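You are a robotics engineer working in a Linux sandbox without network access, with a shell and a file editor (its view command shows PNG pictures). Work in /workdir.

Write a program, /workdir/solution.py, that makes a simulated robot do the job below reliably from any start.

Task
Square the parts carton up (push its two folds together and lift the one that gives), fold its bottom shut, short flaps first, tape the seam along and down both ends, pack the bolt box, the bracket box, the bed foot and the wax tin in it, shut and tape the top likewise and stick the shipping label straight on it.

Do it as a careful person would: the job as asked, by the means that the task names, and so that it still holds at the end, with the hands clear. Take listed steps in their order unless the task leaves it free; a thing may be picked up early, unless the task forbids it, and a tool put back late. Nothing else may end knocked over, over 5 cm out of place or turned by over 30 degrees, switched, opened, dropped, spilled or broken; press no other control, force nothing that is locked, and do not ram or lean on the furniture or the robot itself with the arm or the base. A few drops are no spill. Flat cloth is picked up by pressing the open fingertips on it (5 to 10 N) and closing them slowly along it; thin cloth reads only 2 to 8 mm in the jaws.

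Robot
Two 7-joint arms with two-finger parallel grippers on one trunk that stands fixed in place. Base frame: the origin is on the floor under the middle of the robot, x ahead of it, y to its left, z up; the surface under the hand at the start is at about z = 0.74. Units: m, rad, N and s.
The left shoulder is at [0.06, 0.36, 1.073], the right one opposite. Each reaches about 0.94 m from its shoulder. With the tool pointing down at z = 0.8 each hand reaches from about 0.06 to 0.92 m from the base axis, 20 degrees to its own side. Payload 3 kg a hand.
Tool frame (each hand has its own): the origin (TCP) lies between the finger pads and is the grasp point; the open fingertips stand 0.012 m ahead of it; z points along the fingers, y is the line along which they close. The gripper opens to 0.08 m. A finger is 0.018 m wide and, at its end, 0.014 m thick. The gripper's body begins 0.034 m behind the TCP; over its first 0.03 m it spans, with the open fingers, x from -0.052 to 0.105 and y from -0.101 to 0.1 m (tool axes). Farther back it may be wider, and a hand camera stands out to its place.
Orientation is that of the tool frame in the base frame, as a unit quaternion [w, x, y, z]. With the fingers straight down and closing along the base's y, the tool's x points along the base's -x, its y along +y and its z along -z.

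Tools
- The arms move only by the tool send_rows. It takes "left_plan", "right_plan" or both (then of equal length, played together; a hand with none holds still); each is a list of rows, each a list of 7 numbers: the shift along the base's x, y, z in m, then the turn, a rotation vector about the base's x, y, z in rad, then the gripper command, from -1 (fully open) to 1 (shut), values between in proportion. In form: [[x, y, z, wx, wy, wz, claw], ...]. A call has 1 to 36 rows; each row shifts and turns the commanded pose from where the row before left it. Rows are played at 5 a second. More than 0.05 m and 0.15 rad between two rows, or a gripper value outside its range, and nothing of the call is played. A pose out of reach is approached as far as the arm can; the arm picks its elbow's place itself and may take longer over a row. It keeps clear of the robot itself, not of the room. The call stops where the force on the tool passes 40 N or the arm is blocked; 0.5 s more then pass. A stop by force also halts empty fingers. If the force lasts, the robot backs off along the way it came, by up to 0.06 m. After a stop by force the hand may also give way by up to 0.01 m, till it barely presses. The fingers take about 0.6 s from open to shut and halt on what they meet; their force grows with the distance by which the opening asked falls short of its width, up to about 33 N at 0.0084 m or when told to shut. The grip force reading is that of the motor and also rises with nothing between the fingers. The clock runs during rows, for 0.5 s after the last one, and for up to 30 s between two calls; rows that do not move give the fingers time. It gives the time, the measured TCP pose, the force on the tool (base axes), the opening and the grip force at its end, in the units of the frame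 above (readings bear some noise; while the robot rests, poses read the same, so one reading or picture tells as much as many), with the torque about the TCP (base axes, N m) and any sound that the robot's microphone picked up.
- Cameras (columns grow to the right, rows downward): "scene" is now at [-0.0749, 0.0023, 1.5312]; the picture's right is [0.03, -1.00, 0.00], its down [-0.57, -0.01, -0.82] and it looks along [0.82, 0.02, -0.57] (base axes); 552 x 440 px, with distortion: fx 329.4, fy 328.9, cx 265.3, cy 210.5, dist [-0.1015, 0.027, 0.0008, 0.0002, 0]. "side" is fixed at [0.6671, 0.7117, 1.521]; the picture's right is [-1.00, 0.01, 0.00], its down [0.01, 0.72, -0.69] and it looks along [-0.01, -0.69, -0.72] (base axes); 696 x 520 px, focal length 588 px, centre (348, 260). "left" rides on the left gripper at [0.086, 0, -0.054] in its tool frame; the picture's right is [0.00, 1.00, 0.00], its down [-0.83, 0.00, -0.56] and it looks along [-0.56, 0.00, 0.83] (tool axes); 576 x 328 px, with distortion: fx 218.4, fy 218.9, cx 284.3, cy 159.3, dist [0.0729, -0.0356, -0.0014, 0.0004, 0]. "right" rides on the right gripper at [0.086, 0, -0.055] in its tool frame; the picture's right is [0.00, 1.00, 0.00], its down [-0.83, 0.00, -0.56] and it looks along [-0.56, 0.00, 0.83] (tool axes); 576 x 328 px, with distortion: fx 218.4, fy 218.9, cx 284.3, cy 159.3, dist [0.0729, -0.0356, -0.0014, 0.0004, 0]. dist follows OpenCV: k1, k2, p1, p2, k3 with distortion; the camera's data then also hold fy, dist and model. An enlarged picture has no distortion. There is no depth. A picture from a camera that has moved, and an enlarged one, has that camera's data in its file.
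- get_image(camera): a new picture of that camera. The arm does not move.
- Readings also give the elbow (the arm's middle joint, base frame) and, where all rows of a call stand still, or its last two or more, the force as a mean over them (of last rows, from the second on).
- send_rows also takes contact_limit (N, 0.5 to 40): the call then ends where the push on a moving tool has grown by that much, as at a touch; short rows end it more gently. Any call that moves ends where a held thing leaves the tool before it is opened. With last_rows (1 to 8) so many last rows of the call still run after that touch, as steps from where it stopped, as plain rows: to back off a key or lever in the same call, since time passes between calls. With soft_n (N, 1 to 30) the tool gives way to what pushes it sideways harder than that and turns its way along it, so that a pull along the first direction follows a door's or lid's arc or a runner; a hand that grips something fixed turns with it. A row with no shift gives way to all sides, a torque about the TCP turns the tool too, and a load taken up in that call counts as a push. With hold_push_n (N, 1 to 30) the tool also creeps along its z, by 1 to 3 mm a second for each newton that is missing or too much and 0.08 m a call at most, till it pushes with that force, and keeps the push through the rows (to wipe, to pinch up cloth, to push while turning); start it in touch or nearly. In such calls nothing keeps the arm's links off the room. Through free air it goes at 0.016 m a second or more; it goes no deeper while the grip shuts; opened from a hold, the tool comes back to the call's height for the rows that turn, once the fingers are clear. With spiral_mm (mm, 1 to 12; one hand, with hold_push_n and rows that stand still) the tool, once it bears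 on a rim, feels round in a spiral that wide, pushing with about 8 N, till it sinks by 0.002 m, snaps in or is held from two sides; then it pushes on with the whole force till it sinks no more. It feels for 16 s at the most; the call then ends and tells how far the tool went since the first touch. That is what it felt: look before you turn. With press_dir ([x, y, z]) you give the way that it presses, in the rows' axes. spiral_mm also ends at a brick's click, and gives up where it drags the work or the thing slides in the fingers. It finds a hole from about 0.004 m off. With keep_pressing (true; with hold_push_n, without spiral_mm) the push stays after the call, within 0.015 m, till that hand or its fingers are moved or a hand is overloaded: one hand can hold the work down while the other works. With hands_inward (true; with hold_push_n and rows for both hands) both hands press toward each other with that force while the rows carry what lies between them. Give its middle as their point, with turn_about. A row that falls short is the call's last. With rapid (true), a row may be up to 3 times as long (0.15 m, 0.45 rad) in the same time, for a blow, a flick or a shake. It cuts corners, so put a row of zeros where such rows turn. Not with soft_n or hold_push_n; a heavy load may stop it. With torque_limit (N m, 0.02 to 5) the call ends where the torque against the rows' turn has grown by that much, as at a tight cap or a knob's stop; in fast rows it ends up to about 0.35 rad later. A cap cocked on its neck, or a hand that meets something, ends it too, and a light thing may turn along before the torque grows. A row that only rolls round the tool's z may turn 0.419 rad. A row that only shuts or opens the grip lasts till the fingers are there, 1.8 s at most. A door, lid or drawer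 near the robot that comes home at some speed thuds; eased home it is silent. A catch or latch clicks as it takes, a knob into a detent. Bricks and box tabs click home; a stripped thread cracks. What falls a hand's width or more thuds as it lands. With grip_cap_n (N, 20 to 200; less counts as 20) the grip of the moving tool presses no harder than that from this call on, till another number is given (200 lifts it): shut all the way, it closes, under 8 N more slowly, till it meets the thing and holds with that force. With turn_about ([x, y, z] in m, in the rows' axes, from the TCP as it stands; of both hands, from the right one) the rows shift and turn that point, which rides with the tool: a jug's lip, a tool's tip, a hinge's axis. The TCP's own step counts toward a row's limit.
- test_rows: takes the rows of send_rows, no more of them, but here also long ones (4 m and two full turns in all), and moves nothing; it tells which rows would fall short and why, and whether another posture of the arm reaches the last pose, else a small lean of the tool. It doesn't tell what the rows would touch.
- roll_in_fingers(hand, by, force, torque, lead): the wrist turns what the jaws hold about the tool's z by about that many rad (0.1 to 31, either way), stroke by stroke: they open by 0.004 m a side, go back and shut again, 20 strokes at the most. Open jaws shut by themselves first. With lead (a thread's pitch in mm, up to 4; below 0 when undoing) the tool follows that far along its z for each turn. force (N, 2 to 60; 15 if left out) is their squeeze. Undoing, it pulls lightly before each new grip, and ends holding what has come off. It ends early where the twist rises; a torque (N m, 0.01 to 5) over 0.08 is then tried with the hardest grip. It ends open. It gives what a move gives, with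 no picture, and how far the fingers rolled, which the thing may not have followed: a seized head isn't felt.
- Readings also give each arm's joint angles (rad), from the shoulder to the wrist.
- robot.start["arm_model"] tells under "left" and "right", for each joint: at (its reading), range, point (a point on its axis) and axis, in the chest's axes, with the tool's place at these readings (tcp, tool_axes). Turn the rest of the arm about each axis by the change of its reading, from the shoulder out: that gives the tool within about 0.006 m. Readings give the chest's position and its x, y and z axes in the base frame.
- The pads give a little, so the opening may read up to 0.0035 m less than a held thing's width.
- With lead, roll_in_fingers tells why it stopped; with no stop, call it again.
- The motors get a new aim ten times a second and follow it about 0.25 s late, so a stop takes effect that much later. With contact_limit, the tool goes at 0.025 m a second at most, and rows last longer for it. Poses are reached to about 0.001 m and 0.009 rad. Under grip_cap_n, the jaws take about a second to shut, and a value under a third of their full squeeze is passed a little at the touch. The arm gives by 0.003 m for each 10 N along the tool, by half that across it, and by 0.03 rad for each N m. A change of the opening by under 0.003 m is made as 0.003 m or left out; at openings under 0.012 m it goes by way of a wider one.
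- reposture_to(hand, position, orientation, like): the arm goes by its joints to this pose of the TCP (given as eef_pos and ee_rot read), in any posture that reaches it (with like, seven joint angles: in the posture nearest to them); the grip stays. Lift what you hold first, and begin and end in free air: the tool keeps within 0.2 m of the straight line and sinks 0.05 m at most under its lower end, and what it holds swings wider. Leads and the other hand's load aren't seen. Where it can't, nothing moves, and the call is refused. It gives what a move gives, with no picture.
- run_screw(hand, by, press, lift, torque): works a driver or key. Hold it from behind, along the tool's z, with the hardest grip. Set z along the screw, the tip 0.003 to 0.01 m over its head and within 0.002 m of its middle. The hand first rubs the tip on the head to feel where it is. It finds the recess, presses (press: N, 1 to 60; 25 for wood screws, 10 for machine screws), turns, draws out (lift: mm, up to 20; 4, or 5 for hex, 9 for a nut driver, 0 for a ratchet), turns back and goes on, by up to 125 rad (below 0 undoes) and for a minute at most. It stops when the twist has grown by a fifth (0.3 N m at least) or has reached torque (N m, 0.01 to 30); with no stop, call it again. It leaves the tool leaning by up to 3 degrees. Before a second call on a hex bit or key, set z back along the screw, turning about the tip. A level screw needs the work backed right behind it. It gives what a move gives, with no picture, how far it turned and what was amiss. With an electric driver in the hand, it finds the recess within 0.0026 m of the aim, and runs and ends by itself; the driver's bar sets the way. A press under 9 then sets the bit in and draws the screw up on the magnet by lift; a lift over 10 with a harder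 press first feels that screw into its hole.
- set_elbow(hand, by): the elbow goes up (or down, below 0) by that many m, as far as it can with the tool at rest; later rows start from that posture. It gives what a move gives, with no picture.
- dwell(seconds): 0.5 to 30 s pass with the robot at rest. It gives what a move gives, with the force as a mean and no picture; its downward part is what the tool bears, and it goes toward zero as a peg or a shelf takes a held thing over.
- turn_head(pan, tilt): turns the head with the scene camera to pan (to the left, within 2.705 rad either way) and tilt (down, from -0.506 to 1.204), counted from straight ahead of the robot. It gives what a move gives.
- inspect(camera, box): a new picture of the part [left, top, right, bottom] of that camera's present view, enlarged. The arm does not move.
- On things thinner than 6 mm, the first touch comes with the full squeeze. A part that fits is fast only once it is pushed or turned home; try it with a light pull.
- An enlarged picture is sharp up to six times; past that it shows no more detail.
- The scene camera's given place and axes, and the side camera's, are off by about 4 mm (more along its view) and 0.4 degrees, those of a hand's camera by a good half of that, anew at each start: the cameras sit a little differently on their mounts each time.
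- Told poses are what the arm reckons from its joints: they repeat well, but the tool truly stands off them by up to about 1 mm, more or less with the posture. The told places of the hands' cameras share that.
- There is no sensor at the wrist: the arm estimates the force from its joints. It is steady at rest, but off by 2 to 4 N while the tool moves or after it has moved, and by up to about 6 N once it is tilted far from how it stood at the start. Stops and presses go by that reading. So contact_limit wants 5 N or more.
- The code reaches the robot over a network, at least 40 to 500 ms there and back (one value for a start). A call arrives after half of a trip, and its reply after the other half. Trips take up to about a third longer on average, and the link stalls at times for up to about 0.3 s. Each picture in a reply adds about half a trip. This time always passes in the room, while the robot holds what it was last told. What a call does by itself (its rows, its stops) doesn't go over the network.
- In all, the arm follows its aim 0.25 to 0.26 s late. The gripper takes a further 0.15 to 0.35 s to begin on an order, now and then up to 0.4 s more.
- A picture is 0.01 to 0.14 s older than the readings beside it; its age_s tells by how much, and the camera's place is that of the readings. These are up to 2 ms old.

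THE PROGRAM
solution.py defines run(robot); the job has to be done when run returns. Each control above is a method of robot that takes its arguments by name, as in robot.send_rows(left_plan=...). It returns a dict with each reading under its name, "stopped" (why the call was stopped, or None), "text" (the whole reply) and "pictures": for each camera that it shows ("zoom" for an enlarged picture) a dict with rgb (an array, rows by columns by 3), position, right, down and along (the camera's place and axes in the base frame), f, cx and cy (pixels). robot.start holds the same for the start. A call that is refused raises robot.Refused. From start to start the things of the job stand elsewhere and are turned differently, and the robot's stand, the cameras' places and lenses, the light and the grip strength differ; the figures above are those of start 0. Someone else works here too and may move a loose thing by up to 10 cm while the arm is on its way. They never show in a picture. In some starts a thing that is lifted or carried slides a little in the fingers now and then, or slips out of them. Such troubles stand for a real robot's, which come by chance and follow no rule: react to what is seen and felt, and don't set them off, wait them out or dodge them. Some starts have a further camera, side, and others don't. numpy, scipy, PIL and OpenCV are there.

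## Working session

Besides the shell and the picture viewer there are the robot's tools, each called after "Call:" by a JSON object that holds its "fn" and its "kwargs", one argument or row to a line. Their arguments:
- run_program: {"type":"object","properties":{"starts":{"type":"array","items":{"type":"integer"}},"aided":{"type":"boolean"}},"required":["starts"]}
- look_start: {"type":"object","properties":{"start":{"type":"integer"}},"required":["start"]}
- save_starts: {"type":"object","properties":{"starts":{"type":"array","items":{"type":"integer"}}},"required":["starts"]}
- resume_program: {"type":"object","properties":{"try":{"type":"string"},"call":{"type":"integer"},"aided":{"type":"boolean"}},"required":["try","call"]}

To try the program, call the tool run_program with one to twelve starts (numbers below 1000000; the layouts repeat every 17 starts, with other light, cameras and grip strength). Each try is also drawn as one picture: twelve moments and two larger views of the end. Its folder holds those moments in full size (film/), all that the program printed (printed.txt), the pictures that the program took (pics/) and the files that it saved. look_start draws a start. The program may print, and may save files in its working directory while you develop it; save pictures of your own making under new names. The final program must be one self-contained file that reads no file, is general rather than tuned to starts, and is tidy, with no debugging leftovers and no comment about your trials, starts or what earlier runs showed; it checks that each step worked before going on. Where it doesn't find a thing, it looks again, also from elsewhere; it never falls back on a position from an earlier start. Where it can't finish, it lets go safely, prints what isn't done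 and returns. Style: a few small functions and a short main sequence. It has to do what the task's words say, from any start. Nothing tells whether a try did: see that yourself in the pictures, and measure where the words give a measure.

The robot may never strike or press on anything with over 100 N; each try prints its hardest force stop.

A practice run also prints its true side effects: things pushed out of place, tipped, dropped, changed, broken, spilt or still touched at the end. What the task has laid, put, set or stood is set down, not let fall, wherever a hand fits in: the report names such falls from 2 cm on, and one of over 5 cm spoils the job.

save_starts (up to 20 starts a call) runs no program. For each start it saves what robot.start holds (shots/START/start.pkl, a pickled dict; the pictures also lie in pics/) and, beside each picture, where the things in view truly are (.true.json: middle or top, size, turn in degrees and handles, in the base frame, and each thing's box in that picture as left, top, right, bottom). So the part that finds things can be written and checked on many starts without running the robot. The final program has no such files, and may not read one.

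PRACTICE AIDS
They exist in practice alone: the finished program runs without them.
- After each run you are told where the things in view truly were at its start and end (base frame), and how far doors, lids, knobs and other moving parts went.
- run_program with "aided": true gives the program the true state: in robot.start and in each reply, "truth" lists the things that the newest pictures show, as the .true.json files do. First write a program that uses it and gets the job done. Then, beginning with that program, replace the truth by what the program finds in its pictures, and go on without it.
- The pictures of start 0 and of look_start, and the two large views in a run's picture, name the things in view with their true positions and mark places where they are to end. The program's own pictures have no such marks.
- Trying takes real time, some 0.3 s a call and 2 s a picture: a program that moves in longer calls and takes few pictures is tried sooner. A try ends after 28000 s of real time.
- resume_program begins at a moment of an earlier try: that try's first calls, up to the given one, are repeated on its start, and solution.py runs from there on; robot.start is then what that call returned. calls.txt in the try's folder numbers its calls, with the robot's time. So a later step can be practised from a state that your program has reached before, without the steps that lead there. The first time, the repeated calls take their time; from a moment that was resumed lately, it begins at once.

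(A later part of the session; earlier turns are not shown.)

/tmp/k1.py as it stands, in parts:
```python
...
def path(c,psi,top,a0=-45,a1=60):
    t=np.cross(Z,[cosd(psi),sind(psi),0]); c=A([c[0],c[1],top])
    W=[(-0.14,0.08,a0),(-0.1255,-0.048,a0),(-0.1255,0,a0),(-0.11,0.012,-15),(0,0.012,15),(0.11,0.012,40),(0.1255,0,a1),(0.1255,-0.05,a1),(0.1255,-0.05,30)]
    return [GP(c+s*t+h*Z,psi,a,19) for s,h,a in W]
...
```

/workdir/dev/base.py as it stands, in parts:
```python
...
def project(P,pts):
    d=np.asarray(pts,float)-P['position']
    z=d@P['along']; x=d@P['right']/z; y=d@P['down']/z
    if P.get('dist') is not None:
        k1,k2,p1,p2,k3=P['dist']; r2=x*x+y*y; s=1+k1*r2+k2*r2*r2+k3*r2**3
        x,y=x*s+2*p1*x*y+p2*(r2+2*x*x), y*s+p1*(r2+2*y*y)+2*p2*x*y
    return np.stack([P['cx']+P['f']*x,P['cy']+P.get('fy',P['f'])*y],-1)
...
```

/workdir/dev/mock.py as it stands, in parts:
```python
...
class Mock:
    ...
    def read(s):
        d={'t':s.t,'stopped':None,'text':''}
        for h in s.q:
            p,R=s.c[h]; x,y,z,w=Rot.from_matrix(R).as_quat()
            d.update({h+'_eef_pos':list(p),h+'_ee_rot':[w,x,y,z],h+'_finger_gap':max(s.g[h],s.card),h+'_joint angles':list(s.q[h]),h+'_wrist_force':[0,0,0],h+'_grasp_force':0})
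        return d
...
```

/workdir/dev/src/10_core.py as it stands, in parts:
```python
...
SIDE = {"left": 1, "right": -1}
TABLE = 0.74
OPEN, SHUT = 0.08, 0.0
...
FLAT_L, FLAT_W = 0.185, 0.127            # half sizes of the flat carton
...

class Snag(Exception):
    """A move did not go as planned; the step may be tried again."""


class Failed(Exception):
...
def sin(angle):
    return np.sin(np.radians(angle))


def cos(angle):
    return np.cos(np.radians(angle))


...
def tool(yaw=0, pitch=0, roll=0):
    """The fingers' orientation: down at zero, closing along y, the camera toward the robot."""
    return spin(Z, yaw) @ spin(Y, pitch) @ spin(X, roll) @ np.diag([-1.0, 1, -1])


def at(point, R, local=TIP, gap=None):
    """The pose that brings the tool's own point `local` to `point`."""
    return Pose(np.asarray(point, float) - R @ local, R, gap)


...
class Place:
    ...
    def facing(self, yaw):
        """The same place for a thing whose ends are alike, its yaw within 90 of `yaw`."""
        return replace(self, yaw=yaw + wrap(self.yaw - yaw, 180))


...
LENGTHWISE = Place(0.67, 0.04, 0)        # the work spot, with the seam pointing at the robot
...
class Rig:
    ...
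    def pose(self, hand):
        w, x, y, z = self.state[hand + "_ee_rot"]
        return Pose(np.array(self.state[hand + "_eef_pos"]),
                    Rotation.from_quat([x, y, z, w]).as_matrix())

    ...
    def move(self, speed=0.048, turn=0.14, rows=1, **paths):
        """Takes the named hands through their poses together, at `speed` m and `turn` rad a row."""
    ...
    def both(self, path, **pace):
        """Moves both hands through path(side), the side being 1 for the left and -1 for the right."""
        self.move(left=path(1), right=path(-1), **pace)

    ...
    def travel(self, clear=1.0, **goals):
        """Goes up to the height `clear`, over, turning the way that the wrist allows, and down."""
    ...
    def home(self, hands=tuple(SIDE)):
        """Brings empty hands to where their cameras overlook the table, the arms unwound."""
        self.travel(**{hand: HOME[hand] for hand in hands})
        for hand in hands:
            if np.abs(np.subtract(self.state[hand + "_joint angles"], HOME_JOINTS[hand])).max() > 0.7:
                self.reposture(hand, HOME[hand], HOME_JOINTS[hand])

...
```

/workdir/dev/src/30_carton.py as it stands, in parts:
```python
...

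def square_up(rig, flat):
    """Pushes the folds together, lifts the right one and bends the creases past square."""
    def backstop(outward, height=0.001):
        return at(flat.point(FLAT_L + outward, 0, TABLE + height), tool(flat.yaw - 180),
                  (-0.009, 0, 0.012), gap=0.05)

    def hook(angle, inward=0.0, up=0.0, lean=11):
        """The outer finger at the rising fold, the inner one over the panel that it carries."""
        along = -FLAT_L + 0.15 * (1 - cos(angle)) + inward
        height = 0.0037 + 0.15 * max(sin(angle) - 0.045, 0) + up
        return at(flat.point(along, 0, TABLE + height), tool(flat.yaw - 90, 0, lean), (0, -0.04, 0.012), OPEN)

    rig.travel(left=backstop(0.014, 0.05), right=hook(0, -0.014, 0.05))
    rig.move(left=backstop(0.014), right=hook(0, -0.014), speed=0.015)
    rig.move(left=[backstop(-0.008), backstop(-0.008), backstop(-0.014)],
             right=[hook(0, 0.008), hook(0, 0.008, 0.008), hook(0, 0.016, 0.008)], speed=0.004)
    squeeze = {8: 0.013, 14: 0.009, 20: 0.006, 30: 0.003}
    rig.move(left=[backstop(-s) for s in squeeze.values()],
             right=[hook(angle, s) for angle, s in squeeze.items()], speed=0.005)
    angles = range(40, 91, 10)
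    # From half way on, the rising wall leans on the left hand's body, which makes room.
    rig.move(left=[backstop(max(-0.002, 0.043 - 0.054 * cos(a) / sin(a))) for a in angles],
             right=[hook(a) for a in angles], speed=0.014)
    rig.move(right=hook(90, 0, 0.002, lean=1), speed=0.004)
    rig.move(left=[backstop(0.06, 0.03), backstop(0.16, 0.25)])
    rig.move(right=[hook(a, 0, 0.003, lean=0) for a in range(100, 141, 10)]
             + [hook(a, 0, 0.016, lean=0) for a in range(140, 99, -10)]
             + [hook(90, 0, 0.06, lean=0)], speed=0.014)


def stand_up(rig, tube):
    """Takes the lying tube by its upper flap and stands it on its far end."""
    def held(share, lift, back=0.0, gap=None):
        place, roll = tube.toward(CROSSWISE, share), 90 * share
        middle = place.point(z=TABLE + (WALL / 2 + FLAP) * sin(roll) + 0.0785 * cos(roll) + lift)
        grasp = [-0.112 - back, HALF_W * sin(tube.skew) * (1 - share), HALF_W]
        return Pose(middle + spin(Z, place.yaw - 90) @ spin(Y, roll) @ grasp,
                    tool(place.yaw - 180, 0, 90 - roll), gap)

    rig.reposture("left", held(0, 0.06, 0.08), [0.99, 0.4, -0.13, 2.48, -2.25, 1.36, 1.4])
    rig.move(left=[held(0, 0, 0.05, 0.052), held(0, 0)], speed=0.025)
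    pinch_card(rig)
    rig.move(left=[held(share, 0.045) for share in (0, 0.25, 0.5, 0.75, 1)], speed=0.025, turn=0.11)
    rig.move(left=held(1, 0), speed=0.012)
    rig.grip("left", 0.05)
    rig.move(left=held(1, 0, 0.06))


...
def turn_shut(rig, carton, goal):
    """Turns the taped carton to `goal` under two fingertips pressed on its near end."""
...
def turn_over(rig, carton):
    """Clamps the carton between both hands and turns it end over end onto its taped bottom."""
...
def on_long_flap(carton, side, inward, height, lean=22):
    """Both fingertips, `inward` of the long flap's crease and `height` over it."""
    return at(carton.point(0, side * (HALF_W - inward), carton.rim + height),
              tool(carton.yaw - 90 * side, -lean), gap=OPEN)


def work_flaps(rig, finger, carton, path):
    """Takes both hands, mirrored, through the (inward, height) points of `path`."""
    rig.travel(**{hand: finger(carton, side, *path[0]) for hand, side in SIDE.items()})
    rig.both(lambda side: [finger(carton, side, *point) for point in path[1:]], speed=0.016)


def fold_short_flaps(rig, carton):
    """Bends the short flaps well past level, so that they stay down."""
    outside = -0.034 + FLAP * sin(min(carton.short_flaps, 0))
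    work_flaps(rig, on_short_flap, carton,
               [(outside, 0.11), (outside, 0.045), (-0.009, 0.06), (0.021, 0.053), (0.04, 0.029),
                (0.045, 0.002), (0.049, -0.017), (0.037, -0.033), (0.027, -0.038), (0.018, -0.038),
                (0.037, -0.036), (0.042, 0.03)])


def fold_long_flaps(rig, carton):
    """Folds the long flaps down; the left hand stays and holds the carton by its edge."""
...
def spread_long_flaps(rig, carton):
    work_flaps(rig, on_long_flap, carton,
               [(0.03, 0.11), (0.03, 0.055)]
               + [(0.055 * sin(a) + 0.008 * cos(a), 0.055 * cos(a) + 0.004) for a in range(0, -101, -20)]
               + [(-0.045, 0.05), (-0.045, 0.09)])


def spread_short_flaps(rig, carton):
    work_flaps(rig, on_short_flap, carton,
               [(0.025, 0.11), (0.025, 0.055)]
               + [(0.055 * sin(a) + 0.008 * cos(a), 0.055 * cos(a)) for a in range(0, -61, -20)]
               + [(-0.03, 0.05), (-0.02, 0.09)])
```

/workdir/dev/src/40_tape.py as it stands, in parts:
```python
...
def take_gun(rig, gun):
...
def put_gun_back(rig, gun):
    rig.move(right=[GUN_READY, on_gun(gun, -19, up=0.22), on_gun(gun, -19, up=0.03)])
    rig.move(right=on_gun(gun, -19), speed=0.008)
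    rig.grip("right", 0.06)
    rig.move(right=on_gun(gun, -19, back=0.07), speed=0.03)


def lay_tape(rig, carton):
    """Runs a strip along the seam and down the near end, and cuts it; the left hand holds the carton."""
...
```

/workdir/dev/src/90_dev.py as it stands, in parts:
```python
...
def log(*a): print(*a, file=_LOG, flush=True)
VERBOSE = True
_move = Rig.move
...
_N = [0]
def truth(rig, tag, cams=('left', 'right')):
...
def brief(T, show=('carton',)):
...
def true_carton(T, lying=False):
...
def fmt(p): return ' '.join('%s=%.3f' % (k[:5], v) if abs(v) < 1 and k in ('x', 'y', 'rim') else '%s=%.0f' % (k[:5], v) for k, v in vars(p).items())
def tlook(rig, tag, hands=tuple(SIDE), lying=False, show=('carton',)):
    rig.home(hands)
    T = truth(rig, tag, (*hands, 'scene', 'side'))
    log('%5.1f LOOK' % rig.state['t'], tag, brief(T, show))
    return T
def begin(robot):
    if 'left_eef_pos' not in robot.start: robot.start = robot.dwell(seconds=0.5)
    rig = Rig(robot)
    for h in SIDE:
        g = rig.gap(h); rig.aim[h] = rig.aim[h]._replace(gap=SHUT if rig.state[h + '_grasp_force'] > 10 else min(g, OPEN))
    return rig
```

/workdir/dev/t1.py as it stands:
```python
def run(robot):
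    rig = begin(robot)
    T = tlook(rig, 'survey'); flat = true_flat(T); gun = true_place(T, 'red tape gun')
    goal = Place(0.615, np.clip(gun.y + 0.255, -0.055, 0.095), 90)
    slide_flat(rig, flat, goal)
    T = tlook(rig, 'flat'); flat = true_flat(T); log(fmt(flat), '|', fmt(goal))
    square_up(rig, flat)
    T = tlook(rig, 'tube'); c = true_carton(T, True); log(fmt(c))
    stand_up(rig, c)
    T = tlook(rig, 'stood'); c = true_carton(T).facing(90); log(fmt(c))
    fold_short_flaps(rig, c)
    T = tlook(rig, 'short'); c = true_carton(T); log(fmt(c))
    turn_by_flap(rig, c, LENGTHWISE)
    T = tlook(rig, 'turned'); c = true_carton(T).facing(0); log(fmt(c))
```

```bash
cd /workdir; for r in 006 007 008 009; do echo "== $r"; sed -n '/^def run/,$p' runs/${r}_start14/solution.py | grep -E "def [LR]|g.go|for " | cut -c1-170 | head -12; (cat runs/${r}_start14/log.txt 2>/dev/null || cat runs/${r}_start14/printed.txt) | sed 's/  */ /g; s/b[BT]=[-0-9]* //g; s/[flr][BT]=[-0-9]* //g' | cut -c1-170 | head -16; done
```

```text
== 006
    g.go(left=tip([0.715,0.06,0.76],DOWN),right=([0.5,-0.4,1.0],DOWN))
    g.go(left=tip([0.715,0.06,0.7505],DOWN),speed=0.003)
    g.go(left=(p+[-0.085,0.03,0],DOWN),speed=0.01)
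    g.go(left=(p+[-0.085,0.03,0.1],DOWN))
    g.go(left=tip([x,yl+0.03,0.85],RL),right=tip([x,yr-0.03,0.85],RR),lg=1,rg=1)
    g.go(left=tip([x,yl+0.02,0.743],RL),right=tip([x,yr-0.02,0.743],RR),speed=0.02)
    g.go(left=tip([x,yl+0.010,0.743],RL),right=tip([x,yr-0.012,0.743],RR),speed=0.005)
    for i in range(8):
        g.go(right=tip([x,yr-0.010+i*0.002,0.743],RR),speed=0.002)
    for a in (5,10,20,30,45,60,75):
        g.go(left=tip([x,yl+0.010,0.743+0.009*abs(RL[2,0])],RL),right=tip(p0+[0,0.149*(1-np.cos(a)),0.149*np.sin(a)],RR),speed=0.005)
    g.go(right=(p+[0,-0.15,0.02],RR),speed=0.01)
[t=3.5] l:[0.7151 0.0604 0.772 ] F=[ 1.3 0.2 -3.9] g=0.08 r:[ 0.5001 -0.3995 1.0001] F=[-0.1 -0.1 -0.4] g=0.08 
[t=5.1] l:[0.7153 0.0601 0.7645] F=[ 0.3 -1.9 -0.2] g=0.0798 
[t=8.0] l:[0.6305 0.0904 0.7645] F=[3.3 1.2 1.4] g=0.08 
[t=10.3] l:[0.6299 0.0898 0.8618] F=[ 0.8 0.5 -3.6] g=0.08 
 T d1 :[0.64, 0.121, 0.742] y-93.0 t0 bW=178 lW=2 rW=2
[t=15.1] l:[0.6405 0.261 0.8621] F=[ 1. -2.7 -3.2] g=0.0 r:[ 0.6402 -0.1681 0.8623] F=[-0.1 -0.7 -0.3] g=0.0 
[t=17.2] l:[0.6405 0.2512 0.7551] F=[-0.7 0.6 -1.8] g=0.0 r:[ 0.641 -0.1576 0.7556] F=[0.7 0.5 0.1] g=0.0 
[t=18.4] l:[0.6408 0.2409 0.7551] F=[ 0.6 0.7 -3.4] g=0.0 r:[ 0.6399 -0.1496 0.7553] F=[-0.1 -0.6 -0.3] g=0.0 
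[t=19.5] r:[ 0.6409 -0.1483 0.7555] F=[ 0.2 -1.8 -0.2] g=0.0 
[t=20.5] r:[ 0.641 -0.147 0.7553] F=[ 0.4 -3.8 -0.2] g=0.0 
[t=21.6] r:[ 0.6411 -0.1464 0.7555] F=[ 0.4 -5.4 -0.1] g=0.0 
[t=22.7] r:[ 0.6417 -0.1455 0.7556] F=[ 0.8 -7. 0.3] g=0.0 ERR 0.003 
[t=23.7] r:[ 0.6412 -0.144 0.7553] F=[ 0.8 -8.8 0.9] g=0.0 ERR 0.003 
[t=24.8] r:[ 0.6419 -0.143 0.7554] F=[ 0.9 -11. 0.8] g=0.0 ERR 0.004 
 T s1 :[0.64, 0.126, 0.742] y-93.0 t0 bW=178 lW=2
[t=27.3] l:[0.6408 0.2463 0.7551] F=[-2.7 10.1 -4.3] g=0.0 ERR 0.005 r:[ 0.6416 -0.1422 0.768 ] F=[ 0.8 -10.7 0.1] g=0.0 ERR 0.004 
== 007
    g.go(right=([x,-0.19,0.92],DOWN))
    g.go(right=([x,-0.18,0.785],DOWN))
    g.go(right=[P(a,-0.002) for a in range(30,81,5)],speed=0.01)
    g.go(right=P(80,0.006),speed=0.002)
    g.go(left=[(p+[0,0.03,0.02],R),(p+[-0.1,0.2,0.25],R)])
    for top in (110,130,150):
        g.go(right=[P(a,0.005) for a in range(a0,top+1,5)],speed=0.01)
        g.go(right=[P(a,-0.003) for a in range(top,89,-5)],speed=0.01)
    g.go(right=(p+[0,-0.1,0.1],R),speed=0.01)
[t=63.6] r:[ 0.6411 -0.19 0.9201] F=[1. 0. 0.] g=0.0 
[t=65.3] r:[ 0.6414 -0.1797 0.7851] F=[-1.3 -0.6 0.1] g=0.0 
[t=70.5] r:[ 0.6458 -0.0684 0.8703] F=[-1.8 -4.8 7.3] g=0.0088 ERR 0.030 RERR 0.032 stopped in row 22 (right hand): the force on the tool passed its limit at 40 N (the re
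 T a80 :[0.645, 0.132, 0.742] y-90.0 t0 bW=119 lW=61 rW=61
[t=74.8] r:[ 0.6471 -0.0494 0.8758] F=[-1.9 -3. 4.8] g=0.0 ERR 0.024 stopped in row 15 (right hand): the force on the tool passed its limit at 42 N (the readings are from
[t=77.7] l:[0.5423 0.4561 1.0089] F=[ 1.5 0.1 -1.9] g=0.0 ERR 0.009 
 T b80 :[0.646, 0.184, 0.742] y-90.0 t0 bW=151 lW=29 rW=29
[t=82.6] r:[0.6406 0.0374 0.8477] F=[-0.1 -1. 0.8] g=0.0 
 T c110 :[0.646, 0.184, 0.742] y-90.0 t0 bW=151 lW=29 rW=29
[t=87.7] r:[0.6409 0.0824 0.8217] F=[-1.2 -0.2 1.3] g=0.0 
 T c130 :[0.646, 0.186, 0.742] y-90.0 t0 bW=156 lW=24 rW=24
[t=93.1] r:[ 0.6411 -0.0138 0.865 ] F=[0.3 1. 0. ] g=0.0 
 T d130 :[0.646, 0.186, 0.742] y-90.0 t0 bW=156 lW=24 rW=24
[t=99.1] r:[0.6402 0.116 0.782 ] F=[ 0.1 -0.2 0.3] g=0.0 
 T c150 :[0.645, 0.206, 0.742] y-90.0 t0 bW=172 lW=8 rW=8
[t=106.1] r:[ 0.6407 -0.0143 0.8656] F=[-0.1 0.3 0.1] g=0.0 
== 008
    g.go(left=tip([0.715,0.02,0.76],DOWN),right=([0.5,-0.4,1.0],DOWN))
    g.go(left=tip([0.715,0.02,0.748],DOWN),speed=0.003)
    g.go(left=(p+[-0.1,0.0,0],DOWN),speed=0.01)
    g.go(left=(p+[-0.1,0.0,0.1],DOWN))
    def L(dy,z,t=0):
    def Rr(y,z,t): return at([x,y,z],rx(t)@DOWN,[0,-gap/2,0.012])
    g.go(left=L(0.015,0.82),right=Rr(yr-0.015,0.82,15),lg=-0.25,rg=1-2*gap/0.08)
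    g.go(left=L(0.015,0.742),right=Rr(yr-0.015,0.744,15),speed=0.02)
    g.go(left=L(0.0,0.742),right=Rr(yr-0.003,0.744,15),speed=0.005)
    for i in range(12):
        g.go(right=Rr(yr+i*0.003,0.744,15),speed=0.003)
    g.go(right=[P(a,0,pre) for a in (5,10,15)],speed=0.005)
[t=3.7] l:[0.715 0.0202 0.7723] F=[ 1.8 -0.4 -2.6] g=0.08 r:[ 0.5004 -0.3992 1.0001] F=[-0.3 0.2 -0.3] g=0.08 
[t=5.3] l:[0.7155 0.0198 0.7644] F=[-0.5 -1.8 5.1] g=0.0798 ERR 0.004 
[t=8.2] l:[0.6174 0.0202 0.7647] F=[3.1 0.6 3.2] g=0.08 ERR 0.005 
[t=10.5] l:[0.6152 0.0194 0.8596] F=[ 0.2 0.4 -3.8] g=0.08 
 T :[0.623, 0.095, 0.742] y-90.0 t0 bW=178 lW=2 rW=2
[t=15.2] l:[0.6233 0.2287 0.8319] F=[ 1. -1.2 -3.3] g=0.0499 r:[ 0.623 -0.1548 0.8393] F=[-0.1 0.5 1.4] g=0.06 
[t=16.9] l:[0.623 0.2287 0.7536] F=[-0.6 -0.1 -4.3] g=0.0499 r:[ 0.6226 -0.1547 0.7635] F=[-0.2 -0.2 1.6] g=0.0598 
[t=18.4] l:[0.6228 0.2138 0.7535] F=[ 0.8 0.2 -3.9] g=0.0499 r:[ 0.6232 -0.1429 0.7637] F=[-1.1 -1.6 2. ] g=0.0602 
[t=19.5] r:[ 0.6234 -0.1398 0.7636] F=[-0.3 -1. -0.5] g=0.06 
[t=20.5] r:[ 0.6232 -0.1381 0.7637] F=[-1. -4.3 1.5] g=0.0606 
[t=21.6] r:[ 0.6236 -0.1366 0.7638] F=[-0.5 -6.6 0.3] g=0.0611 ERR 0.004 
[t=22.6] r:[ 0.6238 -0.1348 0.7636] F=[ 0.2 -9.3 2.1] g=0.0618 ERR 0.005 
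[t=23.7] r:[ 0.6248 -0.1331 0.7639] F=[ -0.3 -11.5 0.9] g=0.0624 ERR 0.006 
 T s1 :[0.623, 0.099, 0.742] y-90.0 t0 bW=178 lW=2 rW=2
[t=26.6] r:[ 0.6252 -0.1286 0.7932] F=[ 0.5 -17. 0.8] g=0.0638 ERR 0.009 
 T s15 :[0.624, 0.102, 0.75] y-90.0 t4 bW=178 lW=2 rW=2
== 009
    for lk,ll,rk,rl in [('C',0,'C',0),('C',4,'C',-4),('C',0,'C',-8),('A',0,'A',0),('A',6,'A',-6),('A',0,'C',-4)]:
        g.go(left=L(0.012,0.79),right=R(0.012,0.79),lg=1,rg=1,quiet=True)
        g.go(left=L(0.012,0.741),right=R(0.012,0.741),speed=0.015,quiet=True)
        for d,lift in ((0.004,0),(0.008,0),(0.008,0.008),(0.012,0.008),(0.015,0.008)):
            g.go(left=L(-d,0.741),right=R(-d,0.741+lift),speed=0.004)
            w=[v['now'] for k,v in T.items() if 'wall' in k]
        g.go(left=[L(0.012,0.742),L(0.012,0.79)],right=[R(0.012,0.745),R(0.012,0.79)],speed=0.01,quiet=True)
 T 
===== C 0 C 0 [0.623, 0.095, 0.742]
[t=18.5] l:[0.6236 0.217 0.7537] F=[-0.4 6.7 -0.4] g=0.0 r:[ 0.622 -0.1792 0.7535] F=[-0.8 -6.3 0.2] g=0.0 ERR 0.004 
 T 
 0.004 0 [2.0, 2.0, 178.0] 0
[t=20.1] l:[0.6236 0.217 0.7537] F=[ 0. 12.3 -0.4] g=0.0 ERR 0.006 r:[ 0.6232 -0.1784 0.7534] F=[ -0.9 -12.5 0.7] g=0.0 ERR 0.007 
 T 
 0.008 0 [2.0, 2.0, 178.0] 0
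[t=21.9] l:[0.6236 0.2171 0.7537] F=[ 0.2 12.5 -0.6] g=0.0 ERR 0.006 r:[ 0.6227 -0.1784 0.7599] F=[ -0.6 -12.5 -0.7] g=0.0 ERR 0.007 
 T 
 0.008 0.008 [2.0, 2.0, 178.0] 1
[t=23.5] l:[0.624 0.2165 0.7537] F=[-0.4 20.1 -0.8] g=0.0 ERR 0.010 r:[ 0.623 -0.1783 0.7598] F=[ -0.3 -20.3 0.2] g=0.0 ERR 0.011 
 T 
 0.012 0.008 [4.5, 4.5, 175.5] 0
[t=25.0] l:[0.6242 0.2166 0.7539] F=[ 0. 26.4 0.2] g=0.0 ERR 0.013 r:[ 0.6233 -0.1778 0.7601] F=[ 0. -25.7 0.6] g=0.0 ERR 0.014 
 T 
```

```bash
cd /workdir; sed -n '/^def run/,$p' runs/009_start14/solution.py | head -12 | cut -c1-200; grep -v '^   T' runs/009_start14/log.txt | sed 's/  */ /g' | awk '/=====/{print;next} /^\[t/{match($0,/F=\[[^]]*\]/); f=substr($0,RSTART,RLENGTH); next} {printf "%s %s | ", $0, f} END{print ""}' | sed 's/\[ /[/g; s/\.0,/,/g' | cut -c1-330; sed 's/  */ /g; s/b[BT]=[-0-9]* //g; s/[flr][BT]=[-0-9]* //g' runs/006_start14/log.txt | sed -n 17,34p | cut -c1-150
```

```text
def run(robot):
    g=Rig(robot)
    for lk,ll,rk,rl in [('C',0,'C',0),('C',4,'C',-4),('C',0,'C',-8),('A',0,'A',0),('A',6,'A',-6),('A',0,'C',-4)]:
        T=truth(g,None,cams=('scene',),show=())
        if 'parts carton' not in T: T=truth(g,None,show=())
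        c=T['parts carton']['centre']
        x=c[0]; yl=c[1]+0.11; yr=c[1]-0.26
        log('=====',lk,ll,rk,rl,c)
        L=lambda d,z: finger('left',lk,ll,[x,yl+d,z]); R=lambda d,z: finger('right',rk,rl,[x,yr-d,z])
        g.go(left=L(0.012,0.79),right=R(0.012,0.79),lg=1,rg=1,quiet=True)
        g.go(left=L(0.012,0.741),right=R(0.012,0.741),speed=0.015,quiet=True)
        done=False
===== C 0 C 0 [0.623, 0.095, 0.742]
 0.004 0 [2, 2, 178.0] 0 F=[-0.4 6.7 -0.4] |  0.008 0 [2, 2, 178.0] 0 F=[0. 12.3 -0.4] |  0.008 0.008 [2, 2, 178.0] 1 F=[0.2 12.5 -0.6] |  0.012 0.008 [4.5, 4.5, 175.5] 0 F=[-0.4 20.1 -0.8] |  0.015 0.008 [4.5, 4.5, 175.5] 0 F=[0. 26.4 0.2] | ===== C 4 C -4 [0.623, 0.094, 0.742]
 0.004 0 [2, 2, 178.0] 0 F=[-0.2 4.7 -1.5] |  0.008 0 [2, 2, 178.0] 0 F=[0.2 10.6 1.4] |  0.008 0.008 [2, 2, 178.0] 1 F=[0.3 10.9 1.1] |  0.012 0.008 [2, 2, 178.0] 1 F=[-0.5 17.4 1.6] |  0.015 0.008 [2, 2, 178.0] 1 F=[-3.9 7.8 8.9] | ===== C 0 C -8 [0.623, 0.124, 0.742]
 0.004 0 [2, 2, 178.0] 0 F=[-0.4 5.5 -2.2] |  0.008 0 [2, 2, 178.0] 0 F=[0.4 11.7 -0.6] |  0.008 0.008 [2, 2, 178.0] 1 F=[0. 11.7 -0.9] |  0.012 0.008 [4.4, 4.4, 175.6] 0 F=[-0.9 18.4 0.6] |  0.015 0.008 [4.4, 4.4, 175.6] 0 F=[0.3 24.4 0.6] | ===== A 0 A 0 [0.623, 0.123, 0.742]
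 0.004 0 [2, 2, 178.0] 0 F=[1.5 7.9 -1.6] |  0.008 0 [2, 2, 178.0] 0 F=[1.3 16.1 -0.4] |  0.008 0.008 [2, 2, 178.0] 1 F=[1.1 16.2 -0.2] |  0.012 0.008 [2, 2, 178.0] 1 F=[1.3 22.3 0.3] |  0.015 0.008 [4.5, 4.5, 175.5] 0 F=[1.3 29.1 1.1] | ===== A 6 A -6 [0.622, 0.128, 0.742]
 0.004 0 [2, 2, 178.0] 2 F=[-0.1 9.9 -3.4] |  0.008 0 [2, 2, 178.0] 2 F=[0.6 17.7 -3.3] |  0.008 0.008 [2, 2, 178.0] 2 F=[1.4 0.1 -2.5] | ===== A 0 C -4 [0.623, 0.108, 0.742]
 0.004 0 [2, 2, 178.0] 0 F=[0.2 11.5 2.8] |  0.008 0 [2, 2, 178.0] 0 F=[-1.3 20. 4.2] |  0.008 0.008 [2, 2, 178.0] 1 F=[-1.4 19.7 4.5] |  0.012 0.008 [4.2, 4.2, 175.8] 0 F=[-0.1 26.2 4.5] |  0.015 0.008 [4.1, 4.1, 175.9] 0 F=[-1.5 32.2 5.4] | 
 T s2_5 :[0.64, 0.126, 0.746] y-93.0 t2 bW=178 lW=2
[t=29.4] l:[0.6413 0.2468 0.7551] F=[-1.3 11. -4.3] g=0.0 ERR 0.005 r:[ 0.6421 -0.1415 0.7807] F=[ 0.6 -11.5 0.1] g=0.0 ERR 0.005 
 T s2_10 :[0.641, 0.126, 0.75] y-93.0 t4 bW=178 lW=2
[t=32.0] l:[0.641 0.2496 0.7549] F=[ 0.1 13.7 -5.3] g=0.0 ERR 0.007 r:[ 0.6427 -0.1367 0.8066] F=[ 0.6 -13.9 1.1] g=0.0 ERR 0.007 
 T s2_20 :[0.641, 0.129, 0.758] y-93.0 t8 bW=178 lW=2
[t=34.6] l:[0.641 0.2544 0.755 ] F=[ 0. 19.1 -6.5] g=0.0 ERR 0.011 r:[ 0.6436 -0.1283 0.8307] F=[ 0.9 -19.9 3.9] g=0.0 ERR 0.010 
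 T s2_30 :[0.641, 0.134, 0.766] y-93.0 t11 bW=178 lW=2
[t=37.6] l:[0.6411 0.2485 0.7578] F=[ 0.5 5.7 -4.9] g=0.0 ERR 0.003 r:[ 0.6422 -0.0969 0.8626] F=[ 0.8 -5.9 3.5] g=0.0 ERR 0.003 
 T s2_45 :[0.64, 0.125, 0.745] y-93.0 t2 bW=130 lW=50 rB=0
[t=40.6] l:[0.6403 0.2475 0.7575] F=[ 0. 1.6 -2.1] g=0.0 r:[ 0.6411 -0.0649 0.8857] F=[ 0.9 -4.1 0.7] g=0.0 
 T s2_60 :[0.638, 0.122, 0.746] y-94.0 t2 bW=113 lW=67 rW=67
[t=43.6] l:[0.6404 0.2476 0.7575] F=[-0.1 1.5 -2.4] g=0.0 r:[ 0.641 -0.0273 0.9004] F=[ 0.5 -2.8 0.7] g=0.0 
 T s2_75 :[0.637, 0.12, 0.746] y-94.0 t1 bW=98 lW=82 rB=0
[t=48.2] r:[ 0.6421 -0.1755 0.9214] F=[-0.3 0.8 0.5] g=0.0 
 T s3 :[0.643, 0.113, 0.742] y-91.0 t0 bW=153 lW=27 rW=27
 {'name': 'parts carton', 'centre': [0.643, 0.113, 0.742], 'size': [0.22, 0.101, 0.004], 'yaw': -91.0, 'tilt': 0, 'foot_top_z': [0.74, 0.743]}
 {'name': 'parts carton back wall', 'centre': [0.641, -0.02, 0.814], 'moves': 'turns', 'axis': [-1.0, 0.02, 0.0], 'pivot': [0.639, -0.13, 0.812], 'now
 {'name': 'parts carton front bottom flap', 'centre': [0.554, 0.115, 0.743], 'handles': [[0.525, 0.151, 0.743]], 'moves': 'turns', 'axis': [0.02, 1.0,
```

```bash
cd /workdir/dev; python3 - <<'E'
s=open('src/30_carton.py').read()
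a=s.index('def square_up'); b=s.index('def stand_up')
s=s[:a]+'''def rising_fold(flat, angle, inward=0.0, up=0.0):
    """A point just under the right fold, when the short walls have risen to `angle`."""
    return flat.point(-FLAT_L + 0.15 * (1 - cos(angle)) + inward, 0,
                      TABLE + 0.001 + 0.15 * max(sin(angle) - 0.035, 0) + up)


def break_open(rig, flat):
    """Pushes the folds together and lifts the right one till the flat carton has given."""
    def finger(side, angle, squeeze, up=0.0):
        point = rising_fold(flat, angle, squeeze, up) if side < 0 else flat.point(FLAT_L - squeeze, 0, TABLE + 0.001 + up)
        return at(point, tool(flat.yaw - 90), (0, -side * 0.014, 0.012), SHUT)

    rig.travel(**{hand: finger(side, 0, -0.014, 0.04) for hand, side in SIDE.items()})
    rig.both(lambda side: finger(side, 0, -0.014), speed=0.015)
    rig.both(lambda side: [finger(side, *step) for step in
                           ((0, 0.008), (5, 0.008), (5, 0.015), (9, 0.015), (15, 0.011), (22, 0.006), (30, 0.003))],
             speed=0.005)
    if (rig.pose("left").p - rig.aim["left"].p)[1] > 0.006:
        rig.both(lambda side: [finger(side, 0, 0.005), finger(side, 0, -0.01)], speed=0.008)
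        raise Snag("the folds did not give")
    rig.both(lambda side: [finger(side, *step) for step in
                           ((34, 0.002), (20, -0.002), (8, -0.004), (8, -0.02), (8, -0.02, 0.06))], speed=0.015)


def square_up(rig, flat):
    """Lifts the right fold against the left hand and bends the creases past square."""
    def backstop(outward, height=0.001):
        return at(flat.point(FLAT_L + outward, 0, TABLE + height), tool(flat.yaw - 180),
                  (-0.009, 0, 0.012), gap=0.05)

    def hook(angle, inward=0.0, up=0.0, lean=13):
        """The outer finger at the rising fold, the inner one over the panel that it carries."""
        return at(rising_fold(flat, angle, inward, up), tool(flat.yaw - 90, 0, lean), (0, -0.04, 0.012), OPEN)

    rig.travel(0.86, left=backstop(0.014, 0.05), right=hook(6, -0.014, 0.06))
    rig.move(left=backstop(0.014), right=hook(6, -0.014), speed=0.015)
    squeeze = {6: 0.007, 14: 0.006, 22: 0.005, 30: 0.003}
    rig.move(left=[backstop(-s) for s in squeeze.values()],
             right=[hook(angle, s) for angle, s in squeeze.items()], speed=0.007)
    angles = range(40, 91, 10)
    # From half way on, the rising wall leans on the left hand's body, which makes room.
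    rig.move(left=[backstop(max(-0.002, 0.043 - 0.054 * cos(a) / sin(a))) for a in angles],
             right=[hook(a) for a in angles], speed=0.014)
    rig.move(right=hook(90, 0, 0.003, lean=1), speed=0.004)
    rig.move(left=[backstop(0.06, 0.03), backstop(0.16, 0.25)])
    rig.move(right=[hook(a, 0, 0.004, lean=0) for a in range(100, 141, 10)]
             + [hook(a, 0, 0.017, lean=0) for a in range(140, 99, -10)]
             + [hook(90, 0, 0.06, lean=0)], speed=0.014)


'''+s[b:]
open('src/30_carton.py','w').write(s)
s=open('t1.py').read()
s=s.replace("gun.y + 0.255, -0.055, 0.095","gun.y + 0.28, -0.055, 0.11").replace("    square_up(rig, flat)","    break_open(rig, flat); log(brief(truth(rig, 'broken', ('scene',))))\n    square_up(rig, flat)")
s=s.replace("def run(robot):","def main(robot):")
open('t1.py','w').write(s)
open('src/90_dev.py','a').write('''def run(robot):
    try: main(robot)
    except Exception as e:
        import traceback; tb = traceback.extract_tb(e.__traceback__)
        log('EXC', repr(e)[:200], [(f.name, f.lineno) for f in tb][1:])
''')
E
./mk t1.py
```

```text
(no output)
```

Call:
{"fn": "run_program", "kwargs": {
  "starts": [14],
  "aided": true
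}}

```text
start 14: the program ran to its end; ended at 118 s after 61 calls; force stops 0; side effects: none; picture: runs/030_start14/film.png
truly, at the start (base frame, m): parts carton middle [0.715, 0.095, 0.742], turned -90.0 degrees; bolt box middle [0.91, 0.174, 0.756], turned -165.0 degrees; parts carton inside top [0.67, 0.095, 0.818], turned -90.0 degrees; bracket box middle [0.879, -0.418, 0.757], turned 89.0 degrees; bed foot middle [0.792, 0.47, 0.758], turned 39.0 degrees; wax tin middle [0.799, -0.483, 0.752], turned 31.0 degrees; shipping label middle [0.856, 0.33, 0.815], turned -90.0 degrees; parts carton right bottom flap middle [0.63, -0.09, 0.744], turned to -0.0 degrees (shut 90.0, open 0.0); parts carton back bottom flap middle [0.626, -0.055, 0.751], turned to 0.0 degrees (shut 90.0, open 0.0); parts carton right wall middle [0.715, -0.09, 0.744], turned to 2.0 degrees (shut 90.0, open 0.0); parts carton back wall middle [0.715, -0.055, 0.751], turned to 178.0 degrees (shut 90.0, open 0.0); parts carton left bottom flap middle [0.63, 0.13, 0.748], turned to 0.0 degrees (shut 90.0, open 0.0); red tape gun middle [0.764, -0.271, 0.769], turned 10.0 degrees; parts carton front bottom flap middle [0.626, 0.095, 0.742], turned to 0.0 degrees (shut 90.0, open 0.0); parts carton left wall middle [0.715, 0.13, 0.748], turned to 2.0 degrees (shut 90.0, open 0.0); parts carton back top flap middle [0.804, -0.055, 0.751], turned to 0.0 degrees (shut 90.0, open 0.0)
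truly, at the end (base frame, m): parts carton middle [0.673, 0.118, 0.866], turned 180.0 degrees; bolt box middle [0.91, 0.174, 0.756], turned -165.0 degrees; parts carton inside top [0.673, 0.041, 0.911], turned 180.0 degrees; bracket box middle [0.879, -0.418, 0.757], turned 89.0 degrees; bed foot middle [0.792, 0.47, 0.758], turned 39.0 degrees; wax tin middle [0.799, -0.483, 0.752], turned 31.0 degrees; shipping label middle [0.856, 0.33, 0.815], turned -90.0 degrees; parts carton back bottom flap middle [0.666, -0.037, 0.955], turned to -1.4 degrees (shut 90.0, open 0.0); parts carton front bottom flap middle [0.673, 0.119, 0.955], turned to -1.3 degrees (shut 90.0, open 0.0); parts carton back wall middle [0.666, -0.036, 0.866], turned to 92.6 degrees (shut 90.0, open 0.0); parts carton right bottom flap middle [0.596, 0.04, 0.915], turned to 87.3 degrees (shut 90.0, open 0.0); parts carton right wall middle [0.558, 0.041, 0.866], turned to 87.4 degrees (shut 90.0, open 0.0); parts carton left bottom flap middle [0.745, 0.042, 0.924], turned to 73.7 degrees (shut 90.0, open 0.0); parts carton back top flap middle [0.666, -0.035, 0.778], turned to 0.4 degrees (shut 90.0, open 0.0); parts carton front top flap middle [0.673, 0.118, 0.778], turned to 0.3 degrees (shut 90.0, open 0.0); red tape gun middle [0.764, -0.271, 0.769], turned 10.0 degrees
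truly, parts that move: parts carton right bottom flap turns from 90 (shut) to 0 (open) degrees: -0 at the start, -0 to 87.4 on the way, 87.3 at the end; parts carton back bottom flap turns from 90 (shut) to 0 (open) degrees: 0 at the start, -2.5 to 1.1 on the way, -1.4 at the end; parts carton right wall turns from 90 (shut) to 0 (open) degrees: 2 at the start, 2 to 92.2 on the way, 87.4 at the end; parts carton back wall turns from 90 (shut) to 0 (open) degrees: 178 at the start, 87.8 to 178 on the way, 92.6 at the end; parts carton left bottom flap turns from 90 (shut) to 0 (open) degrees: 0 at the start, 0 to 73.9 on the way, 73.7 at the end; parts carton front bottom flap turns from 90 (shut) to 0 (open) degrees: 0 at the start, -1.4 to 0.3 on the way, -1.3 at the end; parts carton left wall turns from 90 (shut) to 0 (open) degrees: 2 at the start, 2 to 92.2 on the way, 87.4 at the end; parts carton back top flap turns from 90 (shut) to 0 (open) degrees: 0 at the start, 0 to 0.4 on the way, 0.4 at the end
```

```bash
cd /workdir; dev/lg 220
```

```text
06:59:29
 1.9 LOOK survey :0.715,0.095,0.742 y-90 t0 bB=0 bW=178 fB=0 lB=0 lW=2 rB=-0 rW=2
 8.9 slide_flat/bo l F-3,2,9 e1,-0,5 g0.0 r F-5,-3,18 e1,-0,9 g0.0
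 10.9 slide_flat/bo l F4,3,7 e3,1,5 g0.0 r F5,-3,16 e5,0,9 g0.0
 15.4 home/tr l F0,-2,-5 e-0,0,0 g79.5
 15.4 LOOK flat :0.616,0.084,0.742 y-90 t0 bB=0 bT=0 bW=178 lB=0 lT=0 lW=2 rB=0 rT=-0 rW=2
x=0.616 y=0.009 yaw=90 | x=0.615 y=0.009 yaw=90
 27.5 break_open/bo l F-1,8,-2 e1,4,0 g0.0 r F0,-8,1 e1,-4,-1 g0.0
:0.616,0.085,0.742 y-90 t0 bW=175 fB=0 fT=0 lB=0 lT=0 lW=5 rB=0 rT=-0 rW=5
 40.3 square_up l F1,7,-4 e-0,4,-1 g49.8 r F1,-9,2 e1,-5,1 g80.0
 43.6 square_up r F0,-5,3 e1,-3,1 g80.0
 44.9 square_up r F-2,-5,12 e1,-2,7 g79.0
 56.3 LOOK tube :0.616,0.091,0.742 y-89 t0 bB=0 bT=0 bW=106 lB=0 lT=0 lW=74 rB=0 rT=-0 rW=74
x=0.616 y=0.070 yaw=91 rim=0.844 long_=0 short=0 skew=-16
 repost left [-0.2 -0.1 0.3 2.1 0. 1.1 0.1] 5.9s
 66.3 pinch_card/gr l F0,-3,-4 e0,1,1 g3.4
 70.9 stand_up l F-2,0,-6 e0,1,0 g3.4
 74.9 stand_up/gr l F0,-1,-2 e0,1,0 g49.8
 80.0 LOOK stood :0.589,0.082,0.866 y-90 t90 bB=-1 bW=105 fB=0 lB=0 lT=0 lW=75 rB=0 rT=-0 rW=75
x=0.663 y=0.062 yaw=90 rim=0.918 long_=-0 short=0 skew=-15
 93.1 LOOK short :0.588,0.071,0.866 y-95 t90 bB=-1 bW=93 fB=-1 lB=74 lT=0 lW=87 rB=87 rT=-0 rW=87
x=0.664 y=0.060 yaw=-95 rim=0.918 long_=-1 short=81 skew=-3
102.6 pinch_card/gr l F0,0,-4 e-0,1,0 g3.4
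108.5 turn_by_flap/gr l F0,0,-2 e0,1,1 g49.8
115.9 LOOK turned :0.673,0.118,0.866 y180 t90 bB=-1 bT=0 bW=93 fB=-1 fT=0 lB=74 lW=87 rB=87 rW=87
x=0.670 y=0.041 yaw=0 rim=0.918 long_=-1 short=80 skew=-3
```

```bash
cd /workdir/dev; python3 - <<'E'
s=open('src/30_carton.py').read()
s=s.replace("HALF_W * sin(tube.skew) * (1 - share)","HALF_W * sin(tube.skew)")
s=s.replace('''    rig.move(right=[hook(a, 0, 0.004, lean=0) for a in range(100, 141, 10)]
             + [hook(a, 0, 0.017, lean=0) for a in range(140, 99, -10)]
             + [hook(90, 0, 0.06, lean=0)], speed=0.014)
''','''    rig.move(right=[hook(a, 0, 0.004, lean=0) for a in range(100, 141, 10)], speed=0.014)
    rig.robot.dwell(seconds=CREASE_TIME)
    rig.move(right=[hook(a, 0, 0.017, lean=0) for a in range(140, 99, -10)] + [hook(90, 0, 0.06, lean=0)], speed=0.02)
''')
s=s.replace('''def work_flaps(rig, finger, carton, path):
    """Takes both hands, mirrored, through the (inward, height) points of `path`."""
    rig.travel(**{hand: finger(carton, side, *path[0]) for hand, side in SIDE.items()})
    rig.both(lambda side: [finger(carton, side, *point) for point in path[1:]], speed=0.016)
''','''def bend_flaps(rig, finger, carton, path, way_out=()):
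    """Takes both hands, mirrored, through (inward, height) points and lets the creases set."""
    rig.travel(**{hand: finger(carton, side, *path[0]) for hand, side in SIDE.items()})
    rig.both(lambda side: [finger(carton, side, *point) for point in path[1:]], speed=0.016)
    if way_out:
        rig.robot.dwell(seconds=CREASE_TIME)
        rig.both(lambda side: [finger(carton, side, *point) for point in way_out], speed=0.025)
''').replace("work_flaps","bend_flaps")
s=s.replace("(0.018, -0.038),\n                (0.037, -0.036), (0.042, 0.03)])","(0.018, -0.038)],\n               [(0.037, -0.036), (0.042, 0.03)])")
s=s.replace("-101, -20)]\n               + [(-0.045","-101, -20)],\n               [(-0.045").replace("-61, -20)]\n               + [(-0.03","-61, -20)],\n               [(-0.03")
open('src/30_carton.py','w').write(s)
s=open('src/10_core.py').read()
s=s.replace("\n\n\nclass Snag","\nCREASE_TIME = 2.0                        # seconds for which a crease is held bent\n\n\nclass Snag")
open('src/10_core.py','w').write(s)
s=open('src/90_dev.py').read()
s=s.replace("def begin(robot):",'''def project(P, pts):
    d = np.asarray(pts, float) - P['position']
    z = d @ P['along']; x = d @ P['right'] / z; y = d @ P['down'] / z
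    if P.get('dist') is not None:
        k1, k2, p1, p2, k3 = P['dist']; r2 = x * x + y * y; s = 1 + k1 * r2 + k2 * r2 * r2 + k3 * r2 ** 3
        x, y = x * s + 2 * p1 * x * y + p2 * (r2 + 2 * x * x), y * s + p1 * (r2 + 2 * y * y) + 2 * p2 * x * y
    return np.stack([P['cx'] + P['f'] * x, P['cy'] + P.get('fy', P['f']) * y], -1)
_CAM = {}
def zoom(rig, tag, p, size=0.35, cam='scene'):
    if cam not in _CAM or cam in SIDE: _CAM[cam] = rig.robot.get_image(camera=cam)['pictures'][cam]
    P = _CAM[cam]; u, v = project(P, p); r = P['f'] * size / 2 / ((np.array(p) - P['position']) @ P['along']); H, W = P['rgb'].shape[:2]
    R = rig.robot.inspect(camera=cam, box=[int(max(0, u - r)), int(max(0, v - r * .8)), int(min(W, u + r)), int(min(H, v + r * .8))])
    t = R.get('truth') or []; T = {x['name']: x for x in (t.get('things', []) if isinstance(t, dict) else t)}
    _N[0] += 1; cv2.imwrite('Z%02d_%s.jpg' % (_N[0], tag), R['pictures']['zoom']['rgb'][:, :, ::-1]); pickle.dump((R['pictures']['zoom'], T), open('Z%02d_%s.pkl' % (_N[0], tag), 'wb'))
    return T
def begin(robot):
    _dw = robot.dwell
    def dwell(seconds):
        r = _dw(seconds=seconds)
        if PEEK: log('      held', brief(truth(rig, 'held', ('scene',))))
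        return r
    if 'left_eef_pos' in robot.start: robot.dwell = dwell""" """''').replace('""" """','').replace("VERBOSE = True","VERBOSE = True; PEEK = True")
s=s.replace("""    if 'left_eef_pos' in robot.start: robot.dwell = dwell
    if 'left_eef_pos' not in robot.start: robot.start = robot.dwell(seconds=0.5)
""","""    if 'left_eef_pos' not in robot.start: robot.start = robot.dwell(seconds=0.5)
    robot.dwell = dwell
""")
open('src/90_dev.py','w').write(s)
open('t1.py','a').write('''    seal(rig, c, gun)
    T = tlook(rig, 'taped'); c = true_carton(T).facing(0); log(fmt(c))
    turn_over(rig, c)
    T = tlook(rig, 'flipped'); c = true_carton(T).facing(0); log(fmt(c))
''')
open('src/90_dev.py','a').write('''def seal(rig, c, gun):
    fold_long_flaps(rig, c); log(brief(truth(rig, 'long', ('side',))))
    take_gun(rig, gun)
    lay_tape(rig, c)
    T = tlook(rig, 'pass1', ('left',), show=('carton', 'tape')); c = true_carton(T).facing(0); log(fmt(c)); zoom(rig, 'pass1', c.point(z=c.rim - 0.03))
    turn_shut(rig, c, replace(LENGTHWISE, yaw=-180))
    T = tlook(rig, 'orbit', ('left',)); c = true_carton(T).facing(0); log(fmt(c))
    rig.travel(left=on_long_flap(c, 1, 0.018, 0.03, 40))
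    lay_tape(rig, c)
    put_gun_back(rig, gun); rig.home(); zoom(rig, 'pass2', c.point(z=c.rim - 0.03))
''')
E
./mk t1.py
```

```text
(no output)
```

Call:
{"fn": "run_program", "kwargs": {
  "starts": [14],
  "aided": true
}}

```text
start 14: the program ran to its end; ended at 22 s after 16 calls; force stops 1, the hardest at 40 N; side effects: none; picture: runs/031_start14/film.png
truly, at the start (base frame, m): parts carton middle [0.715, 0.095, 0.742], turned -90.0 degrees; bolt box middle [0.91, 0.174, 0.756], turned -165.0 degrees; parts carton inside top [0.67, 0.095, 0.818], turned -90.0 degrees; bracket box middle [0.879, -0.418, 0.757], turned 89.0 degrees; bed foot middle [0.792, 0.47, 0.758], turned 39.0 degrees; wax tin middle [0.799, -0.483, 0.752], turned 31.0 degrees; shipping label middle [0.856, 0.33, 0.815], turned -90.0 degrees; parts carton right bottom flap middle [0.63, -0.09, 0.744], turned to -0.0 degrees (shut 90.0, open 0.0); parts carton back bottom flap middle [0.626, -0.055, 0.751], turned to 0.0 degrees (shut 90.0, open 0.0); parts carton right wall middle [0.715, -0.09, 0.744], turned to 2.0 degrees (shut 90.0, open 0.0); parts carton back wall middle [0.715, -0.055, 0.751], turned to 178.0 degrees (shut 90.0, open 0.0); parts carton left bottom flap middle [0.63, 0.13, 0.748], turned to 0.0 degrees (shut 90.0, open 0.0); red tape gun middle [0.764, -0.271, 0.769], turned 10.0 degrees; parts carton front bottom flap middle [0.626, 0.095, 0.742], turned to 0.0 degrees (shut 90.0, open 0.0); parts carton left wall middle [0.715, 0.13, 0.748], turned to 2.0 degrees (shut 90.0, open 0.0); parts carton back top flap middle [0.804, -0.055, 0.751], turned to 0.0 degrees (shut 90.0, open 0.0)
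truly, at the end (base frame, m): parts carton middle [0.616, 0.084, 0.742], turned -90.0 degrees; bolt box middle [0.91, 0.174, 0.756], turned -165.0 degrees; parts carton inside top [0.571, 0.084, 0.818], turned -90.0 degrees; bracket box middle [0.879, -0.418, 0.757], turned 89.0 degrees; bed foot middle [0.792, 0.47, 0.758], turned 39.0 degrees; wax tin middle [0.799, -0.483, 0.752], turned 31.0 degrees; shipping label middle [0.856, 0.33, 0.815], turned -90.0 degrees; parts carton left wall middle [0.616, 0.119, 0.748], turned to 2.0 degrees (shut 90.0, open 0.0); parts carton right wall middle [0.616, -0.101, 0.744], turned to 2.0 degrees (shut 90.0, open 0.0); parts carton left bottom flap middle [0.531, 0.119, 0.748], turned to 0.0 degrees (shut 90.0, open 0.0); parts carton left top flap middle [0.701, 0.119, 0.748], turned to 0.0 degrees (shut 90.0, open 0.0); parts carton right top flap middle [0.701, -0.101, 0.744], turned to -0.0 degrees (shut 90.0, open 0.0); parts carton right bottom flap middle [0.531, -0.101, 0.745], turned to 0.2 degrees (shut 90.0, open 0.0); parts carton back wall middle [0.616, -0.066, 0.751], turned to 178.0 degrees (shut 90.0, open 0.0); parts carton front bottom flap middle [0.527, 0.084, 0.742], turned to 0.3 degrees (shut 90.0, open 0.0); parts carton front top flap middle [0.705, 0.084, 0.742], turned to 0.0 degrees (shut 90.0, open 0.0)
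truly, parts that move: parts carton right bottom flap turns from 90 (shut) to 0 (open) degrees: -0 at the start, -0 to 0.2 on the way, 0.2 at the end; parts carton back bottom flap turns from 90 (shut) to 0 (open) degrees: 0 at the start, 0 to 0 on the way, 0 at the end; parts carton right wall turns from 90 (shut) to 0 (open) degrees: 2 at the start, 2 to 2 on the way, 2 at the end; parts carton back wall turns from 90 (shut) to 0 (open) degrees: 178 at the start, 178 to 178 on the way, 178 at the end; parts carton left bottom flap turns from 90 (shut) to 0 (open) degrees: 0 at the start, 0 to 0 on the way, 0 at the end; parts carton front bottom flap turns from 90 (shut) to 0 (open) degrees: 0 at the start, 0 to 0.3 on the way, 0.3 at the end; parts carton left wall turns from 90 (shut) to 0 (open) degrees: 2 at the start, 2 to 2 on the way, 2 at the end; parts carton back top flap turns from 90 (shut) to 0 (open) degrees: 0 at the start, 0 to 0 on the way, 0 at the end
```

```bash
cd /workdir; dev/lg 200 | tail -n +10
```

```text
(no output)
```

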